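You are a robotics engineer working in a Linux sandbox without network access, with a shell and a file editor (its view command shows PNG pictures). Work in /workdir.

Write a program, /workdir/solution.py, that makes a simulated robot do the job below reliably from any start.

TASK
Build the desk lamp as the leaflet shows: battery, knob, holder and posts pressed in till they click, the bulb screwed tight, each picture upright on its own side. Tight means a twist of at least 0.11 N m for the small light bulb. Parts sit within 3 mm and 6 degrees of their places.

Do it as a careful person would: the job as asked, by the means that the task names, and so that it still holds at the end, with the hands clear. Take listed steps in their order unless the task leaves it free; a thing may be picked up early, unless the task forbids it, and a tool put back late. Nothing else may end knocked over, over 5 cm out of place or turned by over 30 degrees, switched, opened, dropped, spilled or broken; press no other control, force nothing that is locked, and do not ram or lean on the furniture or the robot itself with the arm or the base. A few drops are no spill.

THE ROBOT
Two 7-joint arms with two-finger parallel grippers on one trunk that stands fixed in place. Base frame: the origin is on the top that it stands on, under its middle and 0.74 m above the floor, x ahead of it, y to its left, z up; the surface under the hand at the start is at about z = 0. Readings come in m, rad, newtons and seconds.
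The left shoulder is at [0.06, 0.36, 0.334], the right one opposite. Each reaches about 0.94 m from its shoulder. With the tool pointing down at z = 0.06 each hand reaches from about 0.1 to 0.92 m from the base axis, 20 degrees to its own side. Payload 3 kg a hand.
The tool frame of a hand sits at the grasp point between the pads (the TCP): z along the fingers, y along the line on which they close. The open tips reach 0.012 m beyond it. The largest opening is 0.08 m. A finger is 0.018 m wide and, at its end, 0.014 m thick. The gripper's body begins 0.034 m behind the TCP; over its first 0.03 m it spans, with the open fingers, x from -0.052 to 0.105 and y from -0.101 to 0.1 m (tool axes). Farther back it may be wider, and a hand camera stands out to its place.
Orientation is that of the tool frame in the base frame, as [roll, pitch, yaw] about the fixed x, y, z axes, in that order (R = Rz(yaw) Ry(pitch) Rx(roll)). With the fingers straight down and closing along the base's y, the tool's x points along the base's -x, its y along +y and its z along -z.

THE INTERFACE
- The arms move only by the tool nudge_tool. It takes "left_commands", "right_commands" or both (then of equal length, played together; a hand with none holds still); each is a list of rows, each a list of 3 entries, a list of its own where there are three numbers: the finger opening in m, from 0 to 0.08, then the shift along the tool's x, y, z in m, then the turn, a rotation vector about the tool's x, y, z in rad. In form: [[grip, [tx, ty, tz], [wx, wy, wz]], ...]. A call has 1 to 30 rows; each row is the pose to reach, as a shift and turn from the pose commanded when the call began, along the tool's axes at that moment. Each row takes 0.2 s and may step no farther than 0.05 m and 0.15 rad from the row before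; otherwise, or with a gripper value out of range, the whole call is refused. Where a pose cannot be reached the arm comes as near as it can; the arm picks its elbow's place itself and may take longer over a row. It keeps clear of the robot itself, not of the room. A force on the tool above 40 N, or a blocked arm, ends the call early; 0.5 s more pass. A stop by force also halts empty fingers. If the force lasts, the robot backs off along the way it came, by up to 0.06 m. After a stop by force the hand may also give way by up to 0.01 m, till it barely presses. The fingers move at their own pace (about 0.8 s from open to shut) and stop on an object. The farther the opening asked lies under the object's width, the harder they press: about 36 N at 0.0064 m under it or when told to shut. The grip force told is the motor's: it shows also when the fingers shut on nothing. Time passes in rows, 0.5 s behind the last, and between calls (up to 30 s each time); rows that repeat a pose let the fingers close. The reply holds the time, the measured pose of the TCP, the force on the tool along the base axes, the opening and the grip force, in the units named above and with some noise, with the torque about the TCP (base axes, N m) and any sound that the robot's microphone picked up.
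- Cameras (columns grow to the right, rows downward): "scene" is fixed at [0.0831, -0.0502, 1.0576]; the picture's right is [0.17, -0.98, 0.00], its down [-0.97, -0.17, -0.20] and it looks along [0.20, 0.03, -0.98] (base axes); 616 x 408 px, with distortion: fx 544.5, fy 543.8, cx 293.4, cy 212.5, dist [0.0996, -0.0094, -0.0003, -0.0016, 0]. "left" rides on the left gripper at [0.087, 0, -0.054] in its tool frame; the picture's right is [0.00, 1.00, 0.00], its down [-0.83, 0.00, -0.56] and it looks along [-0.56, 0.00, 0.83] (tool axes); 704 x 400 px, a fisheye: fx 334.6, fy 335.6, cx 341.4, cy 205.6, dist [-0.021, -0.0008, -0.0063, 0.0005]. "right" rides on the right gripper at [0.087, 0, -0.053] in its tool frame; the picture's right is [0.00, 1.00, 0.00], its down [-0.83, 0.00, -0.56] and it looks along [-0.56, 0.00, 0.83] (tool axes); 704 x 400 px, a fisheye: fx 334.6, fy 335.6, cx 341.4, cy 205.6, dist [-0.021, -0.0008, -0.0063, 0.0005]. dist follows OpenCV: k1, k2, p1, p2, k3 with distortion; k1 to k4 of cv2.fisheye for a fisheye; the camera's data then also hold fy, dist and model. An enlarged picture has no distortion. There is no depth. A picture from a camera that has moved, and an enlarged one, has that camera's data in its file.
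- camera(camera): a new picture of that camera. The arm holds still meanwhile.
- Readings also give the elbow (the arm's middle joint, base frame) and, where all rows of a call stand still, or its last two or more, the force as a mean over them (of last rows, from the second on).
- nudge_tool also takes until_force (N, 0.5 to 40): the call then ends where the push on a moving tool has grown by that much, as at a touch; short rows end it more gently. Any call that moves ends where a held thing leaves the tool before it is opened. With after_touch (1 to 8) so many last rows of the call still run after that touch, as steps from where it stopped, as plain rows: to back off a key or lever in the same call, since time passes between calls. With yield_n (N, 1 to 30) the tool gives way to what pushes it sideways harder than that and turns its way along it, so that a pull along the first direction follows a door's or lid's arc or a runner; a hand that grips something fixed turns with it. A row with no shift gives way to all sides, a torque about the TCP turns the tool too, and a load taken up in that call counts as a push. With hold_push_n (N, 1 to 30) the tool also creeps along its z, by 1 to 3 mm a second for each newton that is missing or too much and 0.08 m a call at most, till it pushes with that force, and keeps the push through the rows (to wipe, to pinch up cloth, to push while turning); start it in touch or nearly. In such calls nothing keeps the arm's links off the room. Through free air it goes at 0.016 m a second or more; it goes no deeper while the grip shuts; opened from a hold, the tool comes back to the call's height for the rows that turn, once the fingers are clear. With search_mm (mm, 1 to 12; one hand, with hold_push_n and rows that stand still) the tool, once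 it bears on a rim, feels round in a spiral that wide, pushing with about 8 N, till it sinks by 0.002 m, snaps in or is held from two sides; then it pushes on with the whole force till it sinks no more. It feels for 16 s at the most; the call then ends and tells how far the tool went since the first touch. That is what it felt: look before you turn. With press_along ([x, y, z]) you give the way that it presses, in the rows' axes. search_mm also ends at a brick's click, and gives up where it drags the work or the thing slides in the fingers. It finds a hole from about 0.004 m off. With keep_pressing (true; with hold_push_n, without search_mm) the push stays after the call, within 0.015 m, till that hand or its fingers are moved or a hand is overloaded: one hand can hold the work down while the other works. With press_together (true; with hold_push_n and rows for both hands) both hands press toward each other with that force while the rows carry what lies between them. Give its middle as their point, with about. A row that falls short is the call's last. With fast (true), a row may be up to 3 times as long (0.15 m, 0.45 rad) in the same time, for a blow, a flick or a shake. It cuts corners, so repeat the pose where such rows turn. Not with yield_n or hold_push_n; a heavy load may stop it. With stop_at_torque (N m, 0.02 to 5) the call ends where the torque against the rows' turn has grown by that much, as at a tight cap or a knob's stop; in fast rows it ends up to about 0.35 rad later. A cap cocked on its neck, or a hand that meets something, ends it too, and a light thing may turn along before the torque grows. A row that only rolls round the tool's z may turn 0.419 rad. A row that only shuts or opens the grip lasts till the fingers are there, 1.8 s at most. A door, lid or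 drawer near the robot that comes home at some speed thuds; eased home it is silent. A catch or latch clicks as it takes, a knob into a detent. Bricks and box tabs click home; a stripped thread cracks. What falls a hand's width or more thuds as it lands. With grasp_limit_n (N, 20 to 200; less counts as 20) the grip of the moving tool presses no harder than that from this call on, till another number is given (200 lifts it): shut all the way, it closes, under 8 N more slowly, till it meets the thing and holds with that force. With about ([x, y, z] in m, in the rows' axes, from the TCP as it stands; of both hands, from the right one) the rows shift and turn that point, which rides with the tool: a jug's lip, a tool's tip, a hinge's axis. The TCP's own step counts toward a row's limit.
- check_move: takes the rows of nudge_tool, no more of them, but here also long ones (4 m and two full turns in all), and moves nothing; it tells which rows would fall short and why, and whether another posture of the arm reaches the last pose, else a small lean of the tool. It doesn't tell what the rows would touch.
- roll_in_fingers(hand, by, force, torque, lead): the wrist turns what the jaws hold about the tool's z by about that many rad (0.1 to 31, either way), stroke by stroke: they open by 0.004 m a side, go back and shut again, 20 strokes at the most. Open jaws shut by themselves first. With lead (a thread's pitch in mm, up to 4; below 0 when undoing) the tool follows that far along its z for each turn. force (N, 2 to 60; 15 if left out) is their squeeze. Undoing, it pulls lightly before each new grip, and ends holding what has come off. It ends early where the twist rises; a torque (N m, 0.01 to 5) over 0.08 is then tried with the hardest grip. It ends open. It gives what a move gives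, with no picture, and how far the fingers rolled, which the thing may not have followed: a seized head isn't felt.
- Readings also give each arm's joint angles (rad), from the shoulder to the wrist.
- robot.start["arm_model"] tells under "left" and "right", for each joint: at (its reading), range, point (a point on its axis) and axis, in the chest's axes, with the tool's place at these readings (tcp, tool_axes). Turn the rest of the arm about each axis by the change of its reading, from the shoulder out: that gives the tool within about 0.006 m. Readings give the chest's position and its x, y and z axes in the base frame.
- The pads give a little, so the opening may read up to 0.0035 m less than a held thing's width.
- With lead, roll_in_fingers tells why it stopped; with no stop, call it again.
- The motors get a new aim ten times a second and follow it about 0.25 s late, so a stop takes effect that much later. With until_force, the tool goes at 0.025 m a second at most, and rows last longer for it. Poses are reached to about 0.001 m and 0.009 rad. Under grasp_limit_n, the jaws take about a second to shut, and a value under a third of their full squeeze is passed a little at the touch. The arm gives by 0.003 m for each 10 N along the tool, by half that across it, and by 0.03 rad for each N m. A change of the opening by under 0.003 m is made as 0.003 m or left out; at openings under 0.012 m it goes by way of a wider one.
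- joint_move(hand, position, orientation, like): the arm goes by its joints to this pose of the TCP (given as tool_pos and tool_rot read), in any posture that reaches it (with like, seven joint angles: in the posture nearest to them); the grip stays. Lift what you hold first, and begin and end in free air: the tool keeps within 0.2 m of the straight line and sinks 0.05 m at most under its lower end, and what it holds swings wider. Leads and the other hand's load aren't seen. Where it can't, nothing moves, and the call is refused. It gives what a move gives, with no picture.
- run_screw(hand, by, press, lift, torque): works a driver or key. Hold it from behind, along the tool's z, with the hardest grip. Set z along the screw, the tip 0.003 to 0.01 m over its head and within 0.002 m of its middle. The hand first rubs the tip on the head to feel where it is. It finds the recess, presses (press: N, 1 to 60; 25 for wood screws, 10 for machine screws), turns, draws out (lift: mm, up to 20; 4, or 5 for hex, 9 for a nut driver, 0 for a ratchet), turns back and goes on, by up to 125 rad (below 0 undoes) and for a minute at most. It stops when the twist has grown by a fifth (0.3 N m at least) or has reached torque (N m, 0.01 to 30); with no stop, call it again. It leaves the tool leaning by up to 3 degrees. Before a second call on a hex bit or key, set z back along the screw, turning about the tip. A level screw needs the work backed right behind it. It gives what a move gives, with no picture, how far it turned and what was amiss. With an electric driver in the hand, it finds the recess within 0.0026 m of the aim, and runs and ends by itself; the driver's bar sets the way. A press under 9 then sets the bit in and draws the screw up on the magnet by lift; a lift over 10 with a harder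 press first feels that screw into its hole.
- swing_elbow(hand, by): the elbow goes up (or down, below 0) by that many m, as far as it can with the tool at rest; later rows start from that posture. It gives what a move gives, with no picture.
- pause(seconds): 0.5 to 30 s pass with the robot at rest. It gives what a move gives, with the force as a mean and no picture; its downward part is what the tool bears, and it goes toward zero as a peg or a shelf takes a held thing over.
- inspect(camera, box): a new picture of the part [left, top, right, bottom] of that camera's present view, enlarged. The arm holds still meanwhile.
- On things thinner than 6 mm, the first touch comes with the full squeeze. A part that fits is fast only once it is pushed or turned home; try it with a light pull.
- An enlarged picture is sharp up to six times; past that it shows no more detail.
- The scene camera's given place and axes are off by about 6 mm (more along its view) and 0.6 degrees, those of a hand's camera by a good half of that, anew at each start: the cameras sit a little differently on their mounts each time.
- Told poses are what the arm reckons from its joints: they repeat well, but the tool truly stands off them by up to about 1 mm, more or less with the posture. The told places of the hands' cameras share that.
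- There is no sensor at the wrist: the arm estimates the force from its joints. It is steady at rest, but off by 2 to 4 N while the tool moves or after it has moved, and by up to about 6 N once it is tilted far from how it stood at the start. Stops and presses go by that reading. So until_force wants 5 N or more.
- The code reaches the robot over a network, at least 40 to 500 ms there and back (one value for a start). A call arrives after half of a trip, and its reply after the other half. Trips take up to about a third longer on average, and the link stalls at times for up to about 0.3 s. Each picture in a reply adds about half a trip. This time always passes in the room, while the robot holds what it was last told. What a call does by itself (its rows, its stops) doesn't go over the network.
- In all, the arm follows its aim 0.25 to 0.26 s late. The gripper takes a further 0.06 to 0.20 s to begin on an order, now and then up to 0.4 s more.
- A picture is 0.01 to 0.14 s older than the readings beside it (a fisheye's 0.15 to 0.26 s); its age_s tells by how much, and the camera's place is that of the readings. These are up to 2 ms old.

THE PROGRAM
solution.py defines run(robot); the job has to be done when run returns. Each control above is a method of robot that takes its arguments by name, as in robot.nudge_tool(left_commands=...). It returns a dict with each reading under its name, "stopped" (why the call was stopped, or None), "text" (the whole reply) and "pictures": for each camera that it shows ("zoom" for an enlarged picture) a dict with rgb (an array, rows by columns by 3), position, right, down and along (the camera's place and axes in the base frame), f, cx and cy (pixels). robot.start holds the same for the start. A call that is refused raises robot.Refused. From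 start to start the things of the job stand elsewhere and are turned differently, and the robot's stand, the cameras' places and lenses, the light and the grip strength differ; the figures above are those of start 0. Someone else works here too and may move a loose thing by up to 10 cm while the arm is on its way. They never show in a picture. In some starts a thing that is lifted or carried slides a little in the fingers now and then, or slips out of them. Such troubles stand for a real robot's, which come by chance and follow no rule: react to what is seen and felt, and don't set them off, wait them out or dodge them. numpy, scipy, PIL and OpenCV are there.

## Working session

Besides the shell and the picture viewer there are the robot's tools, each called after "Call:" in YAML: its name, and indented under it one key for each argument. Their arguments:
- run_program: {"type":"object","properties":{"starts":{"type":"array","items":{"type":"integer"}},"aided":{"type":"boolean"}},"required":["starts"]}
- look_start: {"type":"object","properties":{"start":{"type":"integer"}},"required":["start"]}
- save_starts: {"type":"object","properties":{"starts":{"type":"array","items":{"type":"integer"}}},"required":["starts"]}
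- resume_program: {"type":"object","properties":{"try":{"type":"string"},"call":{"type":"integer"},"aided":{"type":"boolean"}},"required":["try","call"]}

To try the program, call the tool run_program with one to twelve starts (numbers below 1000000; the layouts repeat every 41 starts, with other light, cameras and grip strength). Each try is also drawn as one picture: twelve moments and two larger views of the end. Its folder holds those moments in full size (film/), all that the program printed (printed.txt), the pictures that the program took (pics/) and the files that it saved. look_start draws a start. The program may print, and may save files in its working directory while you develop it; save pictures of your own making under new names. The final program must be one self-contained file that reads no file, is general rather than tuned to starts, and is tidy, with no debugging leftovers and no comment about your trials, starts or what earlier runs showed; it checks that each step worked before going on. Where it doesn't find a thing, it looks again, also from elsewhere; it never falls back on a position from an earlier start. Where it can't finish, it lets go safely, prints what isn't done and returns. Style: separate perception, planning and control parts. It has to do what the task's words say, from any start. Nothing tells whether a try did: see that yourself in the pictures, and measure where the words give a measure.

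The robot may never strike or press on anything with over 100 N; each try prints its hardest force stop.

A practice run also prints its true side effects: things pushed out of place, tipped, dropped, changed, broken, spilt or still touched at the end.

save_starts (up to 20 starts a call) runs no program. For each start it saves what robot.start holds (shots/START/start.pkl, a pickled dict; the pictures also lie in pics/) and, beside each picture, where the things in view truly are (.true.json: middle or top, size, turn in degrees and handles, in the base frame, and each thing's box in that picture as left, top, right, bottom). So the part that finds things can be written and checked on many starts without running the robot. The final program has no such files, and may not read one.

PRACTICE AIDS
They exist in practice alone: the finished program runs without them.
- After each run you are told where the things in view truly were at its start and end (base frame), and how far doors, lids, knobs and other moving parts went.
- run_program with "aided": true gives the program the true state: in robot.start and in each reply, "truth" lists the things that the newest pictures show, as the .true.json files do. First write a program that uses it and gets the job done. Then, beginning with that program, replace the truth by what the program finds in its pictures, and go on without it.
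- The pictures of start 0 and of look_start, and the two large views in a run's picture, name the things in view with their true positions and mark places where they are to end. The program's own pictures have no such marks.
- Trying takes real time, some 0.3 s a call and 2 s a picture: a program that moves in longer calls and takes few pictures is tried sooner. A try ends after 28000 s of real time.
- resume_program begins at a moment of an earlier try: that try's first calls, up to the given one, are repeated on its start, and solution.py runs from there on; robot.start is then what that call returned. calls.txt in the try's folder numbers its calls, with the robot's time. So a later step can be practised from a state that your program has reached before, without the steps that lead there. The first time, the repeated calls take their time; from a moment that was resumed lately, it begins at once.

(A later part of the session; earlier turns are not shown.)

```bash
cd /workdir/dev; cat p4_find.py p2_kit.py; cat x_drop2.py x_debug.py
```

```text
# ======================================================================================
# Perception: finding things
# ======================================================================================

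# By how much a thing may be off what is believed: along x, y, z, about x, y, z, and about its own axis.
RESTING = (0.01, 0.01, 0.7 * MM, 0.008, 0.008, 0.2, 0.0)
NEARLY = (0.004, 0.004, 0.8 * MM, 0.008, 0.008, 0.05, 0.0)
TUMBLED = (0.01, 0.01, 0.004, 0.08, 0.08, 0.2, 0.0)
SEATED = (0.001, 0.001, 0.003, 0.03, 0.03, 0.03, 0.0)
LODGED = (0.003, 0.003, 0.003, 0.06, 0.06, 0.06, 0.0)
IN_HAND = (0.002, 0.4 * MM, 0.002, 0.012, 0.05, 0.02, 0.0)
IN_OTHER_HAND = (0.002, 0.001, 0.002, 0.015, 0.05, 0.02, 0.0)
TABLE_MIDDLE, TABLE_STEPS, TABLE_PITCH = np.array([0.3, 0.0, 0.012]), 140, 0.005


@dataclass
class Find:
    score: float
    thing: Thing


def respin(view, thing, frame, spread, blockers=()):
    """Fits the turn of a round thing, which may have rolled, about its own axis; returns its pose and how well it matches."""
    angles = np.radians(np.arange(-40, 50, 8))
    merit = [match_of(view, thing.shape, thing.pose @ turn(z=angle), blockers) - 0.05 * abs(angle) for angle in angles]
    pose = thing.pose @ turn(z=angles[np.argmax(merit)])
    return refine([view], Thing(thing.shape, pose), frame, (*spread[:6], 0.1), 1.5 * MM, blockers)


def settle(view, thing, spread, reach, blockers=()):
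    """Fits a resting thing to a view."""
    frame = shift(*thing.middle)
    pose, match = refine([view], thing, frame, spread, reach, blockers)
    return respin(view, Thing(HOLDER, pose), frame, spread, blockers) if thing.shape is HOLDER else (pose, match)


def spot(view, shape, around, radius, blockers=()):
    """The likeliest pose of a shape that rests within `radius` of a place."""
    best = Find(0.0, None)
    for score, pose in search(view, shape, STANCES[shape.kind], around, radius, blockers)[:3]:
        if score > max(0.3, best.score):
            pose, match = settle(view, Thing(shape, pose), RESTING, 0.002 + 0.05 * shape.radius, blockers)
            best = max(best, Find(score * (0.5 + 0.5 * match), Thing(shape, pose)), key=lambda find: find.score)
    return best


def patches(view, shape, colour, blockers):
    """Places on the table that show about as much of a colour as the shape would."""
    mask = (view.flattened(TABLE_MIDDLE, TABLE_STEPS, TABLE_PITCH, blockers) == colour).astype(np.float32)
    size = int(min(1.2 * shape.radius, 0.09) / TABLE_PITCH) + 1
    share = cv2.blur(mask, (size, size)) - cv2.blur(mask, (3 * size, 3 * size))
    for _ in range(10):
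        _, most, _, at = cv2.minMaxLoc(share)
        if most < 0.12:
            return
        cv2.circle(share, at, int(shape.radius / TABLE_PITCH) + 1, 0, -1)
        place = TABLE_MIDDLE[:2] + (np.array(at) - TABLE_STEPS) * TABLE_PITCH
        if 0 < place[0] < 0.78 and abs(place[1]) < 0.66:
            yield place


def find_things(views, shapes, known):
    """Looks for the named shapes all over the table; `known` things are ruled out. Returns those found."""
    finds = [(name, spot(view, shape, place, 0.01 + min(shape.radius, 0.12), known))
             for name, shape in shapes.items() for view in views for place in patches(view, shape, shape.main_colour, known)]
    found = {}
    for name, find in sorted(finds, key=lambda pair: -pair[1].score):
        if find.score > 0.5 and name not in found and not any(overlap(find.thing, other) for other in found.values()):
            found[name] = find.thing
    return found


def overlap(a, b):
    def covers(thing, point):
        return (np.abs(apply(inv(thing.pose), point) - thing.shape.middle) < thing.shape.high - thing.shape.middle + 0.004).all()
    return covers(a, b.middle) or covers(b, a.middle)


def leads(views, shape, known):
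    """Rough poses at which a lost part may be lying, the likeliest first."""
    finds = [search(view, shape, TUMBLES[shape], place, 0.01 + shape.radius, known)[0]
             for view in views for colour in shape.colours for place in patches(view, shape, colour, known)]
    things = []
    for score, pose in sorted(finds, key=lambda find: -find[0]):
        if score > 0.3 and not any(overlap(Thing(shape, pose), other) for other in things):
            things.append(Thing(shape, pose))
    return things


def propped(thing, others, eye):
    """The pose of a thing that seems, from the eye, to lie on the table, if it really lies or leans on the others."""
    shape, middle = thing.shape, thing.middle
    points = apply(thing.pose, shape.low + (shape.high - shape.low) * np.mgrid[0:1:9j, 0:1:9j, 0:1:9j].reshape(3, -1).T)
    ground = np.zeros(len(points))
    for other, corners in [(other, corners) for other in others for corners in other.shape.bulk]:
        if (top := apply(other.pose, corners)[:, 2].max()) < 0.05:
            local = apply(inv(other.pose), points)
            over = ((local > corners.min(0)) & (local < corners.max(0)))[:, :2].all(1)
            ground[over] = np.maximum(ground[over], top)
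    levers = np.c_[np.ones(len(points)), points[:, 1] - middle[1], middle[0] - points[:, 0]]
    lift, *tilt = linprog((1, 0, 0), -levers, np.maximum(points[:, 2], 0) - ground, bounds=[(0, 1), *[(-0.5, 0.5)] * 2]).x
    return shift(*middle + (eye - middle) * lift / (eye - middle)[2]) @ turn(*tilt) @ shift(*-middle) @ thing.pose


def support(evidence, shape, poses):
    """How well the colours in several views bear a shape out at each of the poses; it can't reach into the table."""
    body, marks = np.mean([each.support(shape, poses) for each in evidence], axis=0)
    lowest = (poses[:, 2, :3] @ shape.probes[0].T).min(1) + poses[:, 2, 3]
    return body + 0.5 * marks + np.minimum(lowest, 0) / 0.02


def free_poses(evidence, lead):
    """A few poses of any tilt and height near a lead that the colours bear out, found by climbing from random ones."""
    shape, rng = lead.shape, np.random.default_rng(0)
    places = lead.middle * (1, 1, 0) + rng.uniform((-1, -1, 0), 1, (60000, 3)) * (shape.radius + 0.03) * (1, 1, 1.7)
    telling = shape.pieces[1].colour if shape in PANELS.values() else shape.main_colour
    votes = sum(each.votes(places[:, None], np.arange(ANY)[None] == telling)[:, 0] for each in evidence)
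    poses = np.tile(np.eye(4), (2400, 1, 1))
    poses[:, :3, :3], poses[:, :3, 3] = Rotation.random(2400, rng).as_matrix(), places[np.argsort(-votes)[:120]].repeat(20, 0)
    centred = shift(*-shape.middle)
    scores = support(evidence, shape, poses @ centred)
    for spread in np.geomspace(0.4, 0.02, 80):
        tries = poses.copy()
        tries[:, :3, :3] = Rotation.from_rotvec(rng.normal(0, spread, (len(poses), 3))).as_matrix() @ poses[:, :3, :3]
        tries[:, :3, 3] += rng.normal(0, 0.4 * spread * shape.radius, (len(poses), 3))
        new = support(evidence, shape, tries @ centred)
        poses[new > scores], scores = tries[new > scores], np.maximum(new, scores)
        keep = np.argsort(-scores)[:max(int(0.8 * len(poses)), 60)]
        poses, scores = poses[keep], scores[keep]
    other = next((pose for pose in poses if np.abs(np.abs(poses[0, :3, 2] @ pose[:3, 2]) - 1) > 0.1), poses[1])
    flips = [np.eye(4), *[turn(*math.pi * axis) for axis in np.eye(3)]]
    return [pose @ flip @ centred for pose in (poses[0], other) for flip in flips]


def spun(views, thing, known):
    """The pose of a long or round thing turned about its own axis to suit the edges; a round one's x is set level."""
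    if thing.shape not in (KNOB, HOLDER, BULB, POST):
        return thing.pose
    level = thing.pose @ turn(z=math.atan2(-thing.pose[2, 0], thing.pose[2, 1]))
    poses = [level @ turn(z=angle) for angle in np.arange(0, 1.5, 0.26)] if thing.shape in (POST, HOLDER) else [level]
    return max(poses, key=lambda pose: sum(match_of(view, thing.shape, pose, known) for view in views))


def bedded(thing):
    """A thing as measured, but set right on the table if it all but rests there, and never reaching into it."""
    pose, shape = thing.pose, thing.shape
    up = max((rest[2, :3] for rest in TUMBLES[shape]), key=lambda up: up @ pose[2, :3])
    tilt = np.cross(pose[:3, :3] @ up, (0, 0, 1))
    if np.linalg.norm(tilt) * shape.radius < 2 * MM:
        pose = shift(*thing.middle) @ turn(*tilt) @ shift(*-thing.middle) @ pose
    lowest = apply(pose, shape.points)[:, 2].min()
    return Thing(shape, shift(z=-lowest if lowest < 2 * MM else 0.0) @ pose)


def study(views, lead, known):
    """How a lost part lies, leans or stands near a lead, going by close views of which the first is from above."""
    shape, evidence, finds = lead.shape, [Evidence(view, known) for view in views], []
    flat = [pose for _, pose in search(views[0], shape, TUMBLES[shape], lead.middle, 0.035, known)[:6]]
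    raised = [propped(Thing(shape, pose), known, views[0].pose[:3, 3]) for pose in flat]
    loose = [lead.pose] + [pose for pose, low in zip(raised, flat) if gap(pose, low)[0] > MM]
    loose += [spun(views, Thing(shape, pose), known) for pose in free_poses(evidence, lead)]
    for poses, spread, trust in ((flat, RESTING, 1.0), (loose, TUMBLED, 0.93)):
        for pose in poses:
            for reach in (0.005, 0.002):
                pose, _ = refine(views, Thing(shape, pose), shift(*apply(pose, shape.middle)), spread, reach, known)
            match = np.mean([match_of(view, shape, pose, known) for view in views])
            on_head = shape is POST and pose[2, 2] < -0.6
            score = support(evidence, shape, pose[None])[0] * (0.3 + 0.7 * match) * trust * (0.6 if on_head else 1)
            finds.append(Find(float(score), Thing(shape, pose)))
    best = max(finds, key=lambda find: find.score)
    return Find(best.score, bedded(best.thing))


def find_leaflet(views):
    finds = [spot(view, LEAFLET_FOOT, (0.56, 0.06), 0.2) for view in views]
    best = max(finds, key=lambda find: find.score)
    if best.score < 0.15:
        return None
    return Thing(LEAFLET, refine(views, Thing(LEAFLET, best.thing.pose), shift(*best.thing.middle), RESTING, 0.008)[0])


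def right_edge(views):
    """The y at which the table ends on the right, or None if no view shows it."""
    for view in views:
        flat = view.flattened(TABLE_MIDDLE * (1, 1, 0), TABLE_STEPS, TABLE_PITCH)[:, TABLE_STEPS - 25:TABLE_STEPS + 25]
        first = int(np.argmax((flat == TABLE).mean(1) > 0.5))
        if first > 3 and (flat[first - 3] != ANY).mean() > 0.5:
            return TABLE_MIDDLE[1] + (first - TABLE_STEPS) * TABLE_PITCH
    return None


def panels_in(rack, views):
    """In which slot each panel stands, going by the pictures' colours; None if the views don't tell."""
    poses, names = [rack.pose @ shift(*np.array(place) * MM) for place in RACK_PLACES], list(PANELS)
    face = np.stack(np.meshgrid(np.linspace(-25, 25, 11), 0, np.linspace(28, 85, 11)), -1).reshape(-1, 3) * MM
    votes = np.zeros((len(poses), len(names)))
    for view in views:
        for k, pose in enumerate(poses):
            pixels = view.pixels(apply(inv(view.pose) @ pose, face))
            facing = abs(unit(apply(inv(pose), view.pose[:3, 3]))[1])
            seen = view.colours_at(pixels)[view.shows(pixels)]
            votes[k] += [facing * (seen == PANELS[name].pieces[1].colour).sum() for name in names]
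    slots, which = linear_sum_assignment(votes, maximize=True)
    if (votes[slots, which] < 3).sum() > 1:
        return None
    return {names[k]: Thing(PANELS[names[k]], poses[slot]) for slot, k in zip(slots, which)}


def calibrate(views, base):
    """From views of the base by one hand: the correction to its camera's mount, and the base's pose."""
    fits = [(view, *refine([view], base, base.pose, (0.01, 0.01, 0.01, 0.03, 0.03, 0.03, 0), 0.01)) for view in views]
    seen = [(view.pose, inv(view.pose) @ pose) for view, pose, match in fits if match > 0.5]
    if len(seen) < 3:
        return None
    level = flat_pose(*base.pose[:2, 3], yaw_of(base.pose))
    noise = np.array([0.2, 0.2, 0.3, 1.5, 1.5, 0.7]) * MM
    doubt = np.array([3, 3, 5, 7, 7, 7, 20, 20, 0.4, 1.5, 1.5, 100]) * MM

    def misses(x):
        back, mount = inv(level @ step_pose(x[6:])), step_pose(x[:6])
        return np.concatenate([step_of(back @ camera @ mount @ pose) / noise for camera, pose in seen] + [x / doubt])

    fit = least_squares(misses, np.zeros(12), x_scale=MM, loss="soft_l1", f_scale=2.0)
    if np.sqrt(np.mean(fit.fun ** 2)) > 2.5:
        return None
    return step_pose(fit.x[:6]), level @ step_pose(fit.x[6:])


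def in_fingers(view, held, tool, spread=IN_HAND):
    """Fits a held thing, which may have slid or swung between the pads; returns its pose and how well it matches."""
    shape, local = held.shape, inv(tool) @ held.pose
    step = 1.2 * MM / np.linalg.norm(apply(local, shape.points), axis=1).max()
    swings = np.array([turn(y=k * step) for k in range(-int(0.25 / step), int(0.25 / step) + 1)])
    depths = np.arange(-0.006, min(0.012 - apply(local, shape.points)[:, 2].min(), 0.028), MM)
    slides = np.array([shift(x * MM, 0, z) for x in range(-6, 7) for z in depths])
    starts = list(likeliest(view, held, (tool @ slides[:, None] @ swings @ local).reshape(-1, 4, 4), 5))
    if shape is ROOF:
        spread, spins = (*spread[:6], 0.1), np.array([turn(z=angle) for angle in np.arange(-0.5, 0.5, step)])
        poses = tool @ np.array([shift(z=z) for z in depths[::2]])[:, None, None] @ swings[::2, None] @ local @ spins
        starts += list(likeliest(view, held, poses.reshape(-1, 4, 4), 3))
    best = refine([view], held, tool, spread, 0.002)
    needed = best[1] + 0.03
    for pose in starts:
        for reach in (0.002, 0.001):
            pose, match = refine([view], Thing(shape, pose), tool, spread, reach)
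        if match > needed:
            best, needed = (pose, match), match
    return respin(view, Thing(shape, best[0]), tool, spread) if shape is HOLDER else best


def in_seat(view, thing, blockers, spread=SEATED):
    """Fits a thing that should be in its seat, but may stand proud or askew; returns its pose and how well it matches."""
    best = refine([view], thing, thing.pose, spread, 0.003, blockers)
    middle = thing.pose @ shift(*thing.shape.middle)
    starts = [(shift(z=height) @ thing.pose, spread) for height in (0.004, 0.008)]
    if best[1] < 0.5 and thing.shape.radius < 0.04:
        starts += [(shift(z=0.004) @ middle @ turn(*tilt) @ inv(middle) @ thing.pose, LODGED)
                   for tilt in ((0.3, 0), (-0.3, 0), (0, 0.2), (0, -0.2))]
    for pose, doubt in starts:
        other = refine([view], Thing(thing.shape, pose), thing.pose, doubt, 0.003, blockers)
        best = other if other[1] > best[1] + 0.1 else best
    return best


# ======================================================================================
# The kit. The base's frame has x toward the knob's side and y toward the back.
# ======================================================================================

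DECK = 20.0
LAMP_AXIS_Y = 30.0
< truncated lines 273-290 >
...he((3, 110), (3, 117.8), (1.8, 119)) + at, DARK)]


def peg(width):
    return np.vstack([square(width, 0), square(width, -9.6), square(width - 2.8, -11)])


def panel_shape(colour, *half):
    """A panel whose picture is given by the right half of its outline, from the bottom up."""
    rim = np.array([(x, -1.5, z) for x, z in half] + [(-x, -1.5, z) for x, z in half[-2:0:-1]])
    return Shape(Solid(np.vstack([box(71, 3, (3, 109)), box(67, 3, (0, 3))]), WOOD),
                 Mark(rim, colour, traced=False), Mark(rim * (-1, -1, 1), colour, traced=False))


BASE = Shape(
    Solid(box(120, 180, (2.3, DECK)), WOOD),
    *[Mark(square(10.8, DECK, x, y)) for x, y in POST_HOLES], Mark(square(14.8, DECK, 0, LAMP_AXIS_Y)),
    *[Solid(wall, DARK) for wall in clip_walls()],
    Solid(lathe((8, DECK), (8, 24), x=SHAFT_X, y=CONTROLS_Y)),
    Solid(lathe((3, 24), (3, 34), (2, 35), x=SHAFT_X, y=CONTROLS_Y)),
    bulk=[box(120, 180, (0, DECK)), *clip_walls(), box(7, 7, (DECK, 35)) + (SHAFT_X, CONTROLS_Y, 0)])
BATTERY = Shape(
    Solid(rounded(box((-24.25, 20.75), 26.5, (0, 17)), 1.5), BLUE),
    Mark(square(1, 0) * (11.5, 24.5, 0) + (14, 0, 17), WHITE),
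    Solid(box((20.75, 24.25), 20, (5, 12)), traced=False))
KNOB = Shape(Solid(lathe((11.8, 0), (11.8, 15), (10.5, 16.5)), RED), Mark(ring(3.3, 0)[::-1], DARK))
HOLDER = Shape(Solid(lathe((14, 0), (14, 26)), WHITE), Solid(peg(14), WHITE), Mark(ring(7.3, 26), ANY))
BULB = Shape(
    Solid(lathe(*[(17.5 * math.cos(a), 43.5 + 17.5 * math.sin(a)) for a in np.linspace(-0.35, 1.5, 13)], (9.4, 24)), WHITE),
    Solid(lathe((8.4, 17.4), (12.4, 34)), WHITE), Solid(lathe((3.7, 0), (6.7, 3), (6.7, 18))),
    bulk=[box(35, 35, (28, 61)), box(22, 22, (17, 28)), box(14, 14, (0, 17))])
POST = Shape(*post_pieces(), Solid(peg(10), DARK))
PANELS = {
    "tree": panel_shape(GREEN, (0, 17), (5, 17), (5, 27), (26, 27), (11, 49), (20, 49), (7, 69), (14, 69), (0, 91)),
    "rocket": panel_shape(BLUE, (0, 28), (9, 28), (24, 19), (24, 34), (14, 47), (14, 65), (9, 81), (0, 91)),
    "star": panel_shape(YELLOW, (0, 40), (17, 30), (13, 50), (27, 62), (9, 64), (0, 82)),
    "heart": panel_shape(RED, (0, 26), (10, 40), (20, 51), (26, 62), (24, 74), (16, 80), (7, 79), (0, 68))}
ROOF = Shape(
    Solid(box(108, 108, (0, 6)), WOOD),
    *[Mark(ring(3.8, 6, 40 * s, 40 * t), ANY) for s, t in QUADRANTS],
    *[Mark(ring(5, 6, 12 * (s + t), 12 * (s - t)), ANY) for s, t in QUADRANTS],
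    Solid(lathe((9, 6), (9, 23), (8, 24)), DARK), bulk=[box(108, 108, (0, 6)), box(18, 18, (6, 24))])

STAND = Shape(Solid(box(200, 110, (0, 18)), WOOD), *[Mark(square(16, 18, x, -30)) for x in (-52, 52)])
FULL_STAND = Shape(*STAND.pieces, *[Solid(box(16, 16, (0, 110)) + at, DARK) for at in STAND_PLACES], kind=STAND)
RACK = Shape(Solid(box(332, 60, (0, 20)), WOOD))
FULL_RACK = Shape(*RACK.pieces, *[Solid(box(71, 3, (16, 109)) + at, traced=False) for at in RACK_PLACES], kind=RACK)
SHADE = Shape(Solid(box(83, 83, (DECK, 130)) + (0, LAMP_AXIS_Y, 0), traced=False))
LEAFLET = Shape(Solid(box(420, (0, 300), (-3, 0)), WHITE), bulk=[box(420, (-6, 300), (-170, 0))])
LEAFLET_FOOT = Shape(Solid(box(420, (0, 70), (-3, 0)), WHITE))
FINGER = Shape(Solid(box(19, (0, 15), (-8.5, 12))),
               Solid([(x, y, z) for x in (-10, 10) for y, z in ((9, -8), (15, 12), (19, -8), (30, -34), (19, -34))]))
PALM = Shape(Solid(box(48, 208, (-150, -34))), Solid(box((-52, 115), 48, (-95, -40))))


def stances(shape, turns, *tilts, period=2 * math.pi):
    """The ways in which a shape may rest on the table: each tilt, turned in steps about the vertical."""
    rests = [shift(z=-apply(tilt, shape.points)[:, 2].min()) @ tilt for tilt in tilts or [np.eye(4)]]
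    return [turn(z=period * k / turns) @ rest for rest in rests for k in range(turns)]


ON_SIDE, ON_HEAD = turn(y=math.pi / 2), turn(x=math.pi)
STANCES = {
    BASE: stances(BASE, 60), STAND: stances(STAND, 60), RACK: stances(RACK, 45, period=math.pi),
    LEAFLET_FOOT: [turn(z=a - math.pi / 2) @ shift(z=0.006) @ turn(x=math.pi / 3) for a in np.linspace(-0.4, 0.4, 21)],
    BATTERY: stances(BATTERY, 24), KNOB: stances(KNOB, 1), HOLDER: stances(HOLDER, 24, ON_SIDE),
    BULB: stances(BULB, 24, turn(y=1.31)), ROOF: stances(ROOF, 15, period=math.pi / 2)}
# How each part may lie after a fall.
TUMBLES = {
    BATTERY: stances(BATTERY, 24, *[turn(x=k * math.pi / 2) for k in range(4)], turn(y=-math.pi / 2)),
    KNOB: STANCES[KNOB] + stances(KNOB, 1, ON_HEAD) + stances(KNOB, 16, ON_SIDE),
    HOLDER: STANCES[HOLDER] + stances(HOLDER, 3, ON_HEAD, period=math.pi / 2),
    BULB: STANCES[BULB], ROOF: STANCES[ROOF], POST: stances(POST, 48, ON_SIDE),
    **{shape: stances(shape, 48, turn(x=math.pi / 2)) for shape in PANELS.values()}}
# development only: lets each part fall once somewhere on its way, to practise finding it again
_S = dict(rng=None, done=set())
def _let_fall(arm, goal):
    rng = _S['rng']; _S['done'].add(arm.part.name)
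    move = goal[:3, 3] - arm.aim[:3, 3]; length = np.linalg.norm(move); speed = min(rng.uniform(0.01, 0.04), length / 6)
    k0 = int(rng.integers(0, 3)); w = min(arm.width + .012, .08); spin = rng.normal() * 0.03
    poses = [shift(*unit(move) * speed * k) @ arm.aim @ turn(y=spin * k) for k in range(1, 7)]
    print('===== DROP', arm.part.name, 'at', arm.held.middle * 1e3, 'speed', unit(move) * speed * 5)
    rows = [[arm.grip if k < k0 else w, s[:3].tolist(), s[3:].tolist()] for k, s in enumerate(step_of(inv(arm.aim) @ p) for p in poses)]
    arm.link.act('nudge_tool', **{arm.hand + '_commands': rows}); arm.aim = arm.pose; arm.set_grip(0.0)
_swing0 = Arm.swing
def _swing(self, stops):
    for stop in stops:
        start = self.joints; legs = math.ceil(joint_span(start, stop) / 0.85)
        for q in np.linspace(start, stop, legs + 1)[1:]:
            if self.part and self.part.name not in _S['done'] and self.part.name in DROPS and _S['rng'].random() < 0.45:
                _let_fall(self, self.chain.tool_at((q + self.joints) / 2 if _S['rng'].random() < .3 else q)[0])
            _swing0(self, [q])
Arm.swing = _swing
_lineup0 = Fitting.line_up
def _lineup(self):
    self.crew.travel(self.arm.hand, self.reach.posture)
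    if self.part.name not in _S['done'] and self.part.name in DROPS:
        r = _S['rng'].normal(size=2) * 0.02; _let_fall(self.arm, shift(*r, 0.01) @ self.arm.aim)
    return _lineup0(self)
Fitting.line_up = _lineup
_fit1 = Builder.fit
def _fit2(self, part):
    if _S['rng'] is None: _S['rng'] = np.random.default_rng(int(abs(self.world.things['base'].pose[0, 3]) * 1e4) + SEED)
    if part.name == 'bulb' and self.world.carriers.get('holder') != 'base': return
    if (part.name in PANELS or part.name == 'roof') and any(self.world.carriers.get(n) != 'base' for n in POST_NAMES): return
    try: _fit1(self, part)
    except Setback as e:
        print('===== FAILED', part.name, e); _print0('FAILED', part.name); self.world.astray.clear()
        if self.holder: raise
Builder.fit = _fit2
Builder.PATIENCE = 7
_track0 = Scout.track_down
def _track(self, part, views):
    try: _track0(self, part, views)
    finally:
        st = dict(things={n: (_name(t.shape), t.pose) for n, t in self.world.things.items()}, carriers=dict(self.world.carriers), wall=self.world.right_wall,
                  start={k: v for k, v in self.crew.link.robot.start.items() if k != 'pictures'}, part=part.name, calls=_D['calls'])
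        pickle.dump(st, open('lost_%s_%d.pkl' % (part.name.replace(' ', ''), _D['calls']), 'wb'))
Scout.track_down = _track
DROPS = [p.name for p in STEPS]; SEED = 0


# ---- development hooks (not part of the final program) ----
import pickle, time, sys, traceback, os
np.set_printoptions(precision=2, suppress=True, linewidth=170)
_D = dict(calls=0, fits=0, crew=None, t0=time.time())
_logf = open('log.txt', 'w', buffering=1); _print0 = print
def print(*a, **k):
    _print0(*a, **k, file=_logf)
    if str(a[0]).startswith(('Stopped', 'The lamp')): _print0(*a)
def _who(n=2):
    f = sys._getframe(n); names = []
    while f and len(names) < 6:
        if f.f_code.co_name not in ('act', 'play', 'glide', 'steer', 'swing', '_act', 'rise', '_moved', 'rest', 'set_grip', '<genexpr>', '<module>', 'run', '_run', 'wrapper'): names.append(f.f_code.co_name)
        f = f.f_back
    return names[0] if names else ''
_act0 = Link.act
def _act(self, control, **a):
    _D['calls'] += 1
    r = _act0(self, control, **a)
    if r.get('truth'):
        with open('truth.pkl', 'ab') as f: pickle.dump((_D['calls'], r['truth']), f)
    if control == 'inspect':
        if r.get('heard'): print('     heard at inspect', r['heard'])
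        return r
    hand = a.get('hand') or ('left' if 'left_commands' in a else 'right' if 'right_commands' in a else _D.get('hand', 'left'))
    _D['hand'] = hand
    extra = {k: v[:60] if isinstance(v, str) else v for k, v in r.items() if k not in _D.setdefault('keys', set(self.robot.start)) and k not in ('truth',) and 'mean force' not in k and 'joints allow' not in k and not k.startswith('stop')}
    opts = {k: v for k, v in a.items() if k not in ('left_commands', 'right_commands', 'position', 'orientation', 'like', 'hand', 'seconds')}
    rows = a.get(hand + '_commands')
    print('%4d %6.1f %-9s %-5s %-10s' % (_D['calls'], r['clock'], _who(), hand, control[:10]), np.array(r[hand + '_tool_pos']) * 1e3, 'F', np.array(r[hand + '_force']).round(1),
          'Mz %.2f w %.1f g %.0f' % (r[hand + '_torque'][2], r[hand + '_grip_width'] * 1e3, r[hand + '_grasp_force']),
          ('rows %d %s' % (len(rows), np.r_[rows[-1][1], rows[-1][2]] * 1e3)) if rows else '', opts or '', extra or '', (r['stopped'] or '').replace('the force on the tool changed by as much as was asked', 'force').split('; the commanded')[0])
    with open('texts.txt', 'a') as f: f.write('--- %d %s\n%s\n' % (_D['calls'], control, r['text']))
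    return r
Link.act = _act
_snap0 = Eye.snap
def _snap(self, *a, **k):
    v = _snap0(self, *a, **k); v.call = _D['calls']; v.hand = self.arm.hand; v.tool = self.arm.pose
    return v
Eye.snap = _snap
def _name(shape):
    for k, v in list(globals().items()) + list(PANELS.items()):
        if v is shape: return k
    return shape.pieces and [(type(p).__name__, p.points, p.colour, p.traced) for p in shape.pieces]
_refine0 = refine
def refine(views, thing, frame, spread, reach, blockers=()):
    pose, match = _refine0(views, thing, frame, spread, reach, blockers)
    who = sys._getframe(1).f_code.co_name
    who = sys._getframe(2).f_code.co_name if who == 'settle' else who
    if who not in ('respin', 'spot', 'find_leaflet', 'in_fingers', 'in_seat', 'study'): _record(who, views, thing, frame, spread, reach, blockers, pose, match)
    return pose, match
_inf0 = in_fingers
def in_fingers(view, held, tool, spread=IN_HAND):
    pose, match = _inf0(view, held, tool, spread); _record('gauge' if spread is IN_HAND else 'taker', [view], held, tool, spread, .002, [], pose, match); return pose, match
_ins0 = in_seat
def in_seat(view, thing, blockers, spread=SEATED):
    pose, match = _ins0(view, thing, blockers, spread); _record('confirm' if spread is SEATED else 'berth', [view], thing, thing.pose, spread, .003, blockers, pose, match); return pose, match
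_study0 = study
def study(views, lead, known):
    t0 = time.process_time(); find = _study0(views, lead, known); print('     study score %.2f at' % find.score, find.thing.middle * 1e3, 'z axis', find.thing.pose[:3, 2], '%.0fs' % (time.process_time() - t0))
    for v in views: _record('study', [v], lead, lead.pose, TUMBLED, .005, known, find.thing.pose, match_of(v, lead.shape, find.thing.pose, known))
    return find
_leads0 = leads
def leads(views, shape, known):
    t0 = time.process_time(); out = _leads0(views, shape, known); print('     leads', [(t.middle[:2] * 1e3).round().tolist() for t in out[:6]], '%.0fs' % (time.process_time() - t0)); return out
def _record(who, views, thing, frame, spread, reach, blockers, pose, match):
        _D['fits'] += 1; v = views[-1]
        d = step_of(inv(frame) @ pose @ inv(thing.pose) @ frame)
        print('     fit %d (call %d) %s %s match %.2f moved' % (_D['fits'], v.call, who, str(_name(thing.shape))[:8], match), d * 1e3)
        with open('fits.pkl', 'ab') as f:
            pickle.dump(dict(n=_D['fits'], call=v.call, who=who, shape=_name(thing.shape), prior=thing.pose, pose=pose, frame=frame, spread=spread, reach=reach, match=match,
                             blockers=[(_name(b.shape), b.pose) for b in blockers], hands=[(_name(b.shape), b.pose) for b in v.hands], cam=v.pose, f=v.f, c=v.centre, tool=v.tool,
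                             balance=v.balance, jpg=cv2.imencode('.jpg', v.rgb, [cv2.IMWRITE_JPEG_QUALITY, 97])[1]), f)
_wide0 = Scout.wide_views
def _wide(self, survey):
    vs = _wide0(self, survey)
    for v in vs:
        with open('wide.pkl', 'ab') as f:
            pickle.dump(dict(call=v.call, hands=[(_name(b.shape), b.pose) for b in v.hands], cam=v.pose, f=v.f, c=v.centre, balance=v.balance, jpg=cv2.imencode('.jpg', v.rgb, [cv2.IMWRITE_JPEG_QUALITY, 97])[1]), f)
    return vs
Scout.wide_views = _wide
_run0 = run
def run(robot):
    try: _run0(robot)
    except Exception:
        print('Error', traceback.format_exc()); _print0(traceback.format_exc()[-600:])
    print('===== end after call', _D['calls'], 'cpu %.0f real %.0f' % (time.process_time(), time.time() - _D['t0']))
_fit0 = Builder.fit
def _fit(self, part):
    _D['crew'] = self.crew
    c = self.crew
    print('=====', part.name, 'after call', _D['calls'], 'cpu %.0f real %.0f' % (time.process_time(), time.time() - _D['t0']))
    state = dict(things={n: (_name(t.shape), t.pose) for n, t in c.world.things.items()}, carriers=dict(c.world.carriers), wall=c.world.right_wall, calls=_D['calls'],
                 eyes={h: (e.mount, e.balance, {k: v for k, v in e.lens.items()}) for h, e in c.eyes.items()}, start={k: v for k, v in c.link.robot.start.items() if k != 'pictures'} if 'start' not in _D else _D['start'],
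                 grips={h: a.grip for h, a in c.arms.items()}, part=part.name)
    pickle.dump(state, open('state_%s.pkl' % part.name.replace(' ', ''), 'wb'))
    return _fit0(self, part)
Builder.fit = _fit
def _shape(n): return PANELS[n] if n in PANELS else globals()[n]
def restore(robot, path):
    st = pickle.load(open(path, 'rb')); _D['start'] = st['start']; _D['calls'] = st['calls']
    now = dict(robot.start)
    robot.start.setdefault('arm_model', st['start']['arm_model'])
    robot.start['pictures'] = {h: st['eyes'][h][2] for h in HANDS}
    for k, v in st['start'].items(): robot.start.setdefault(k, v)
    b = Builder(robot); c = b.crew
    c.link.act('pause', seconds=.5)
    for h in HANDS:
        c.eyes[h].mount, c.eyes[h].balance, _ = st['eyes'][h]; c.arms[h].grip = st['grips'][h]; c.arms[h].aim = c.arms[h].pose
    for n, (s, p) in st['things'].items(): c.world.put(n, Thing(_shape(s), p), st['carriers'][n])
    c.world.right_wall = st['wall']
    return b, [p.name for p in STEPS].index(st['part'])
```

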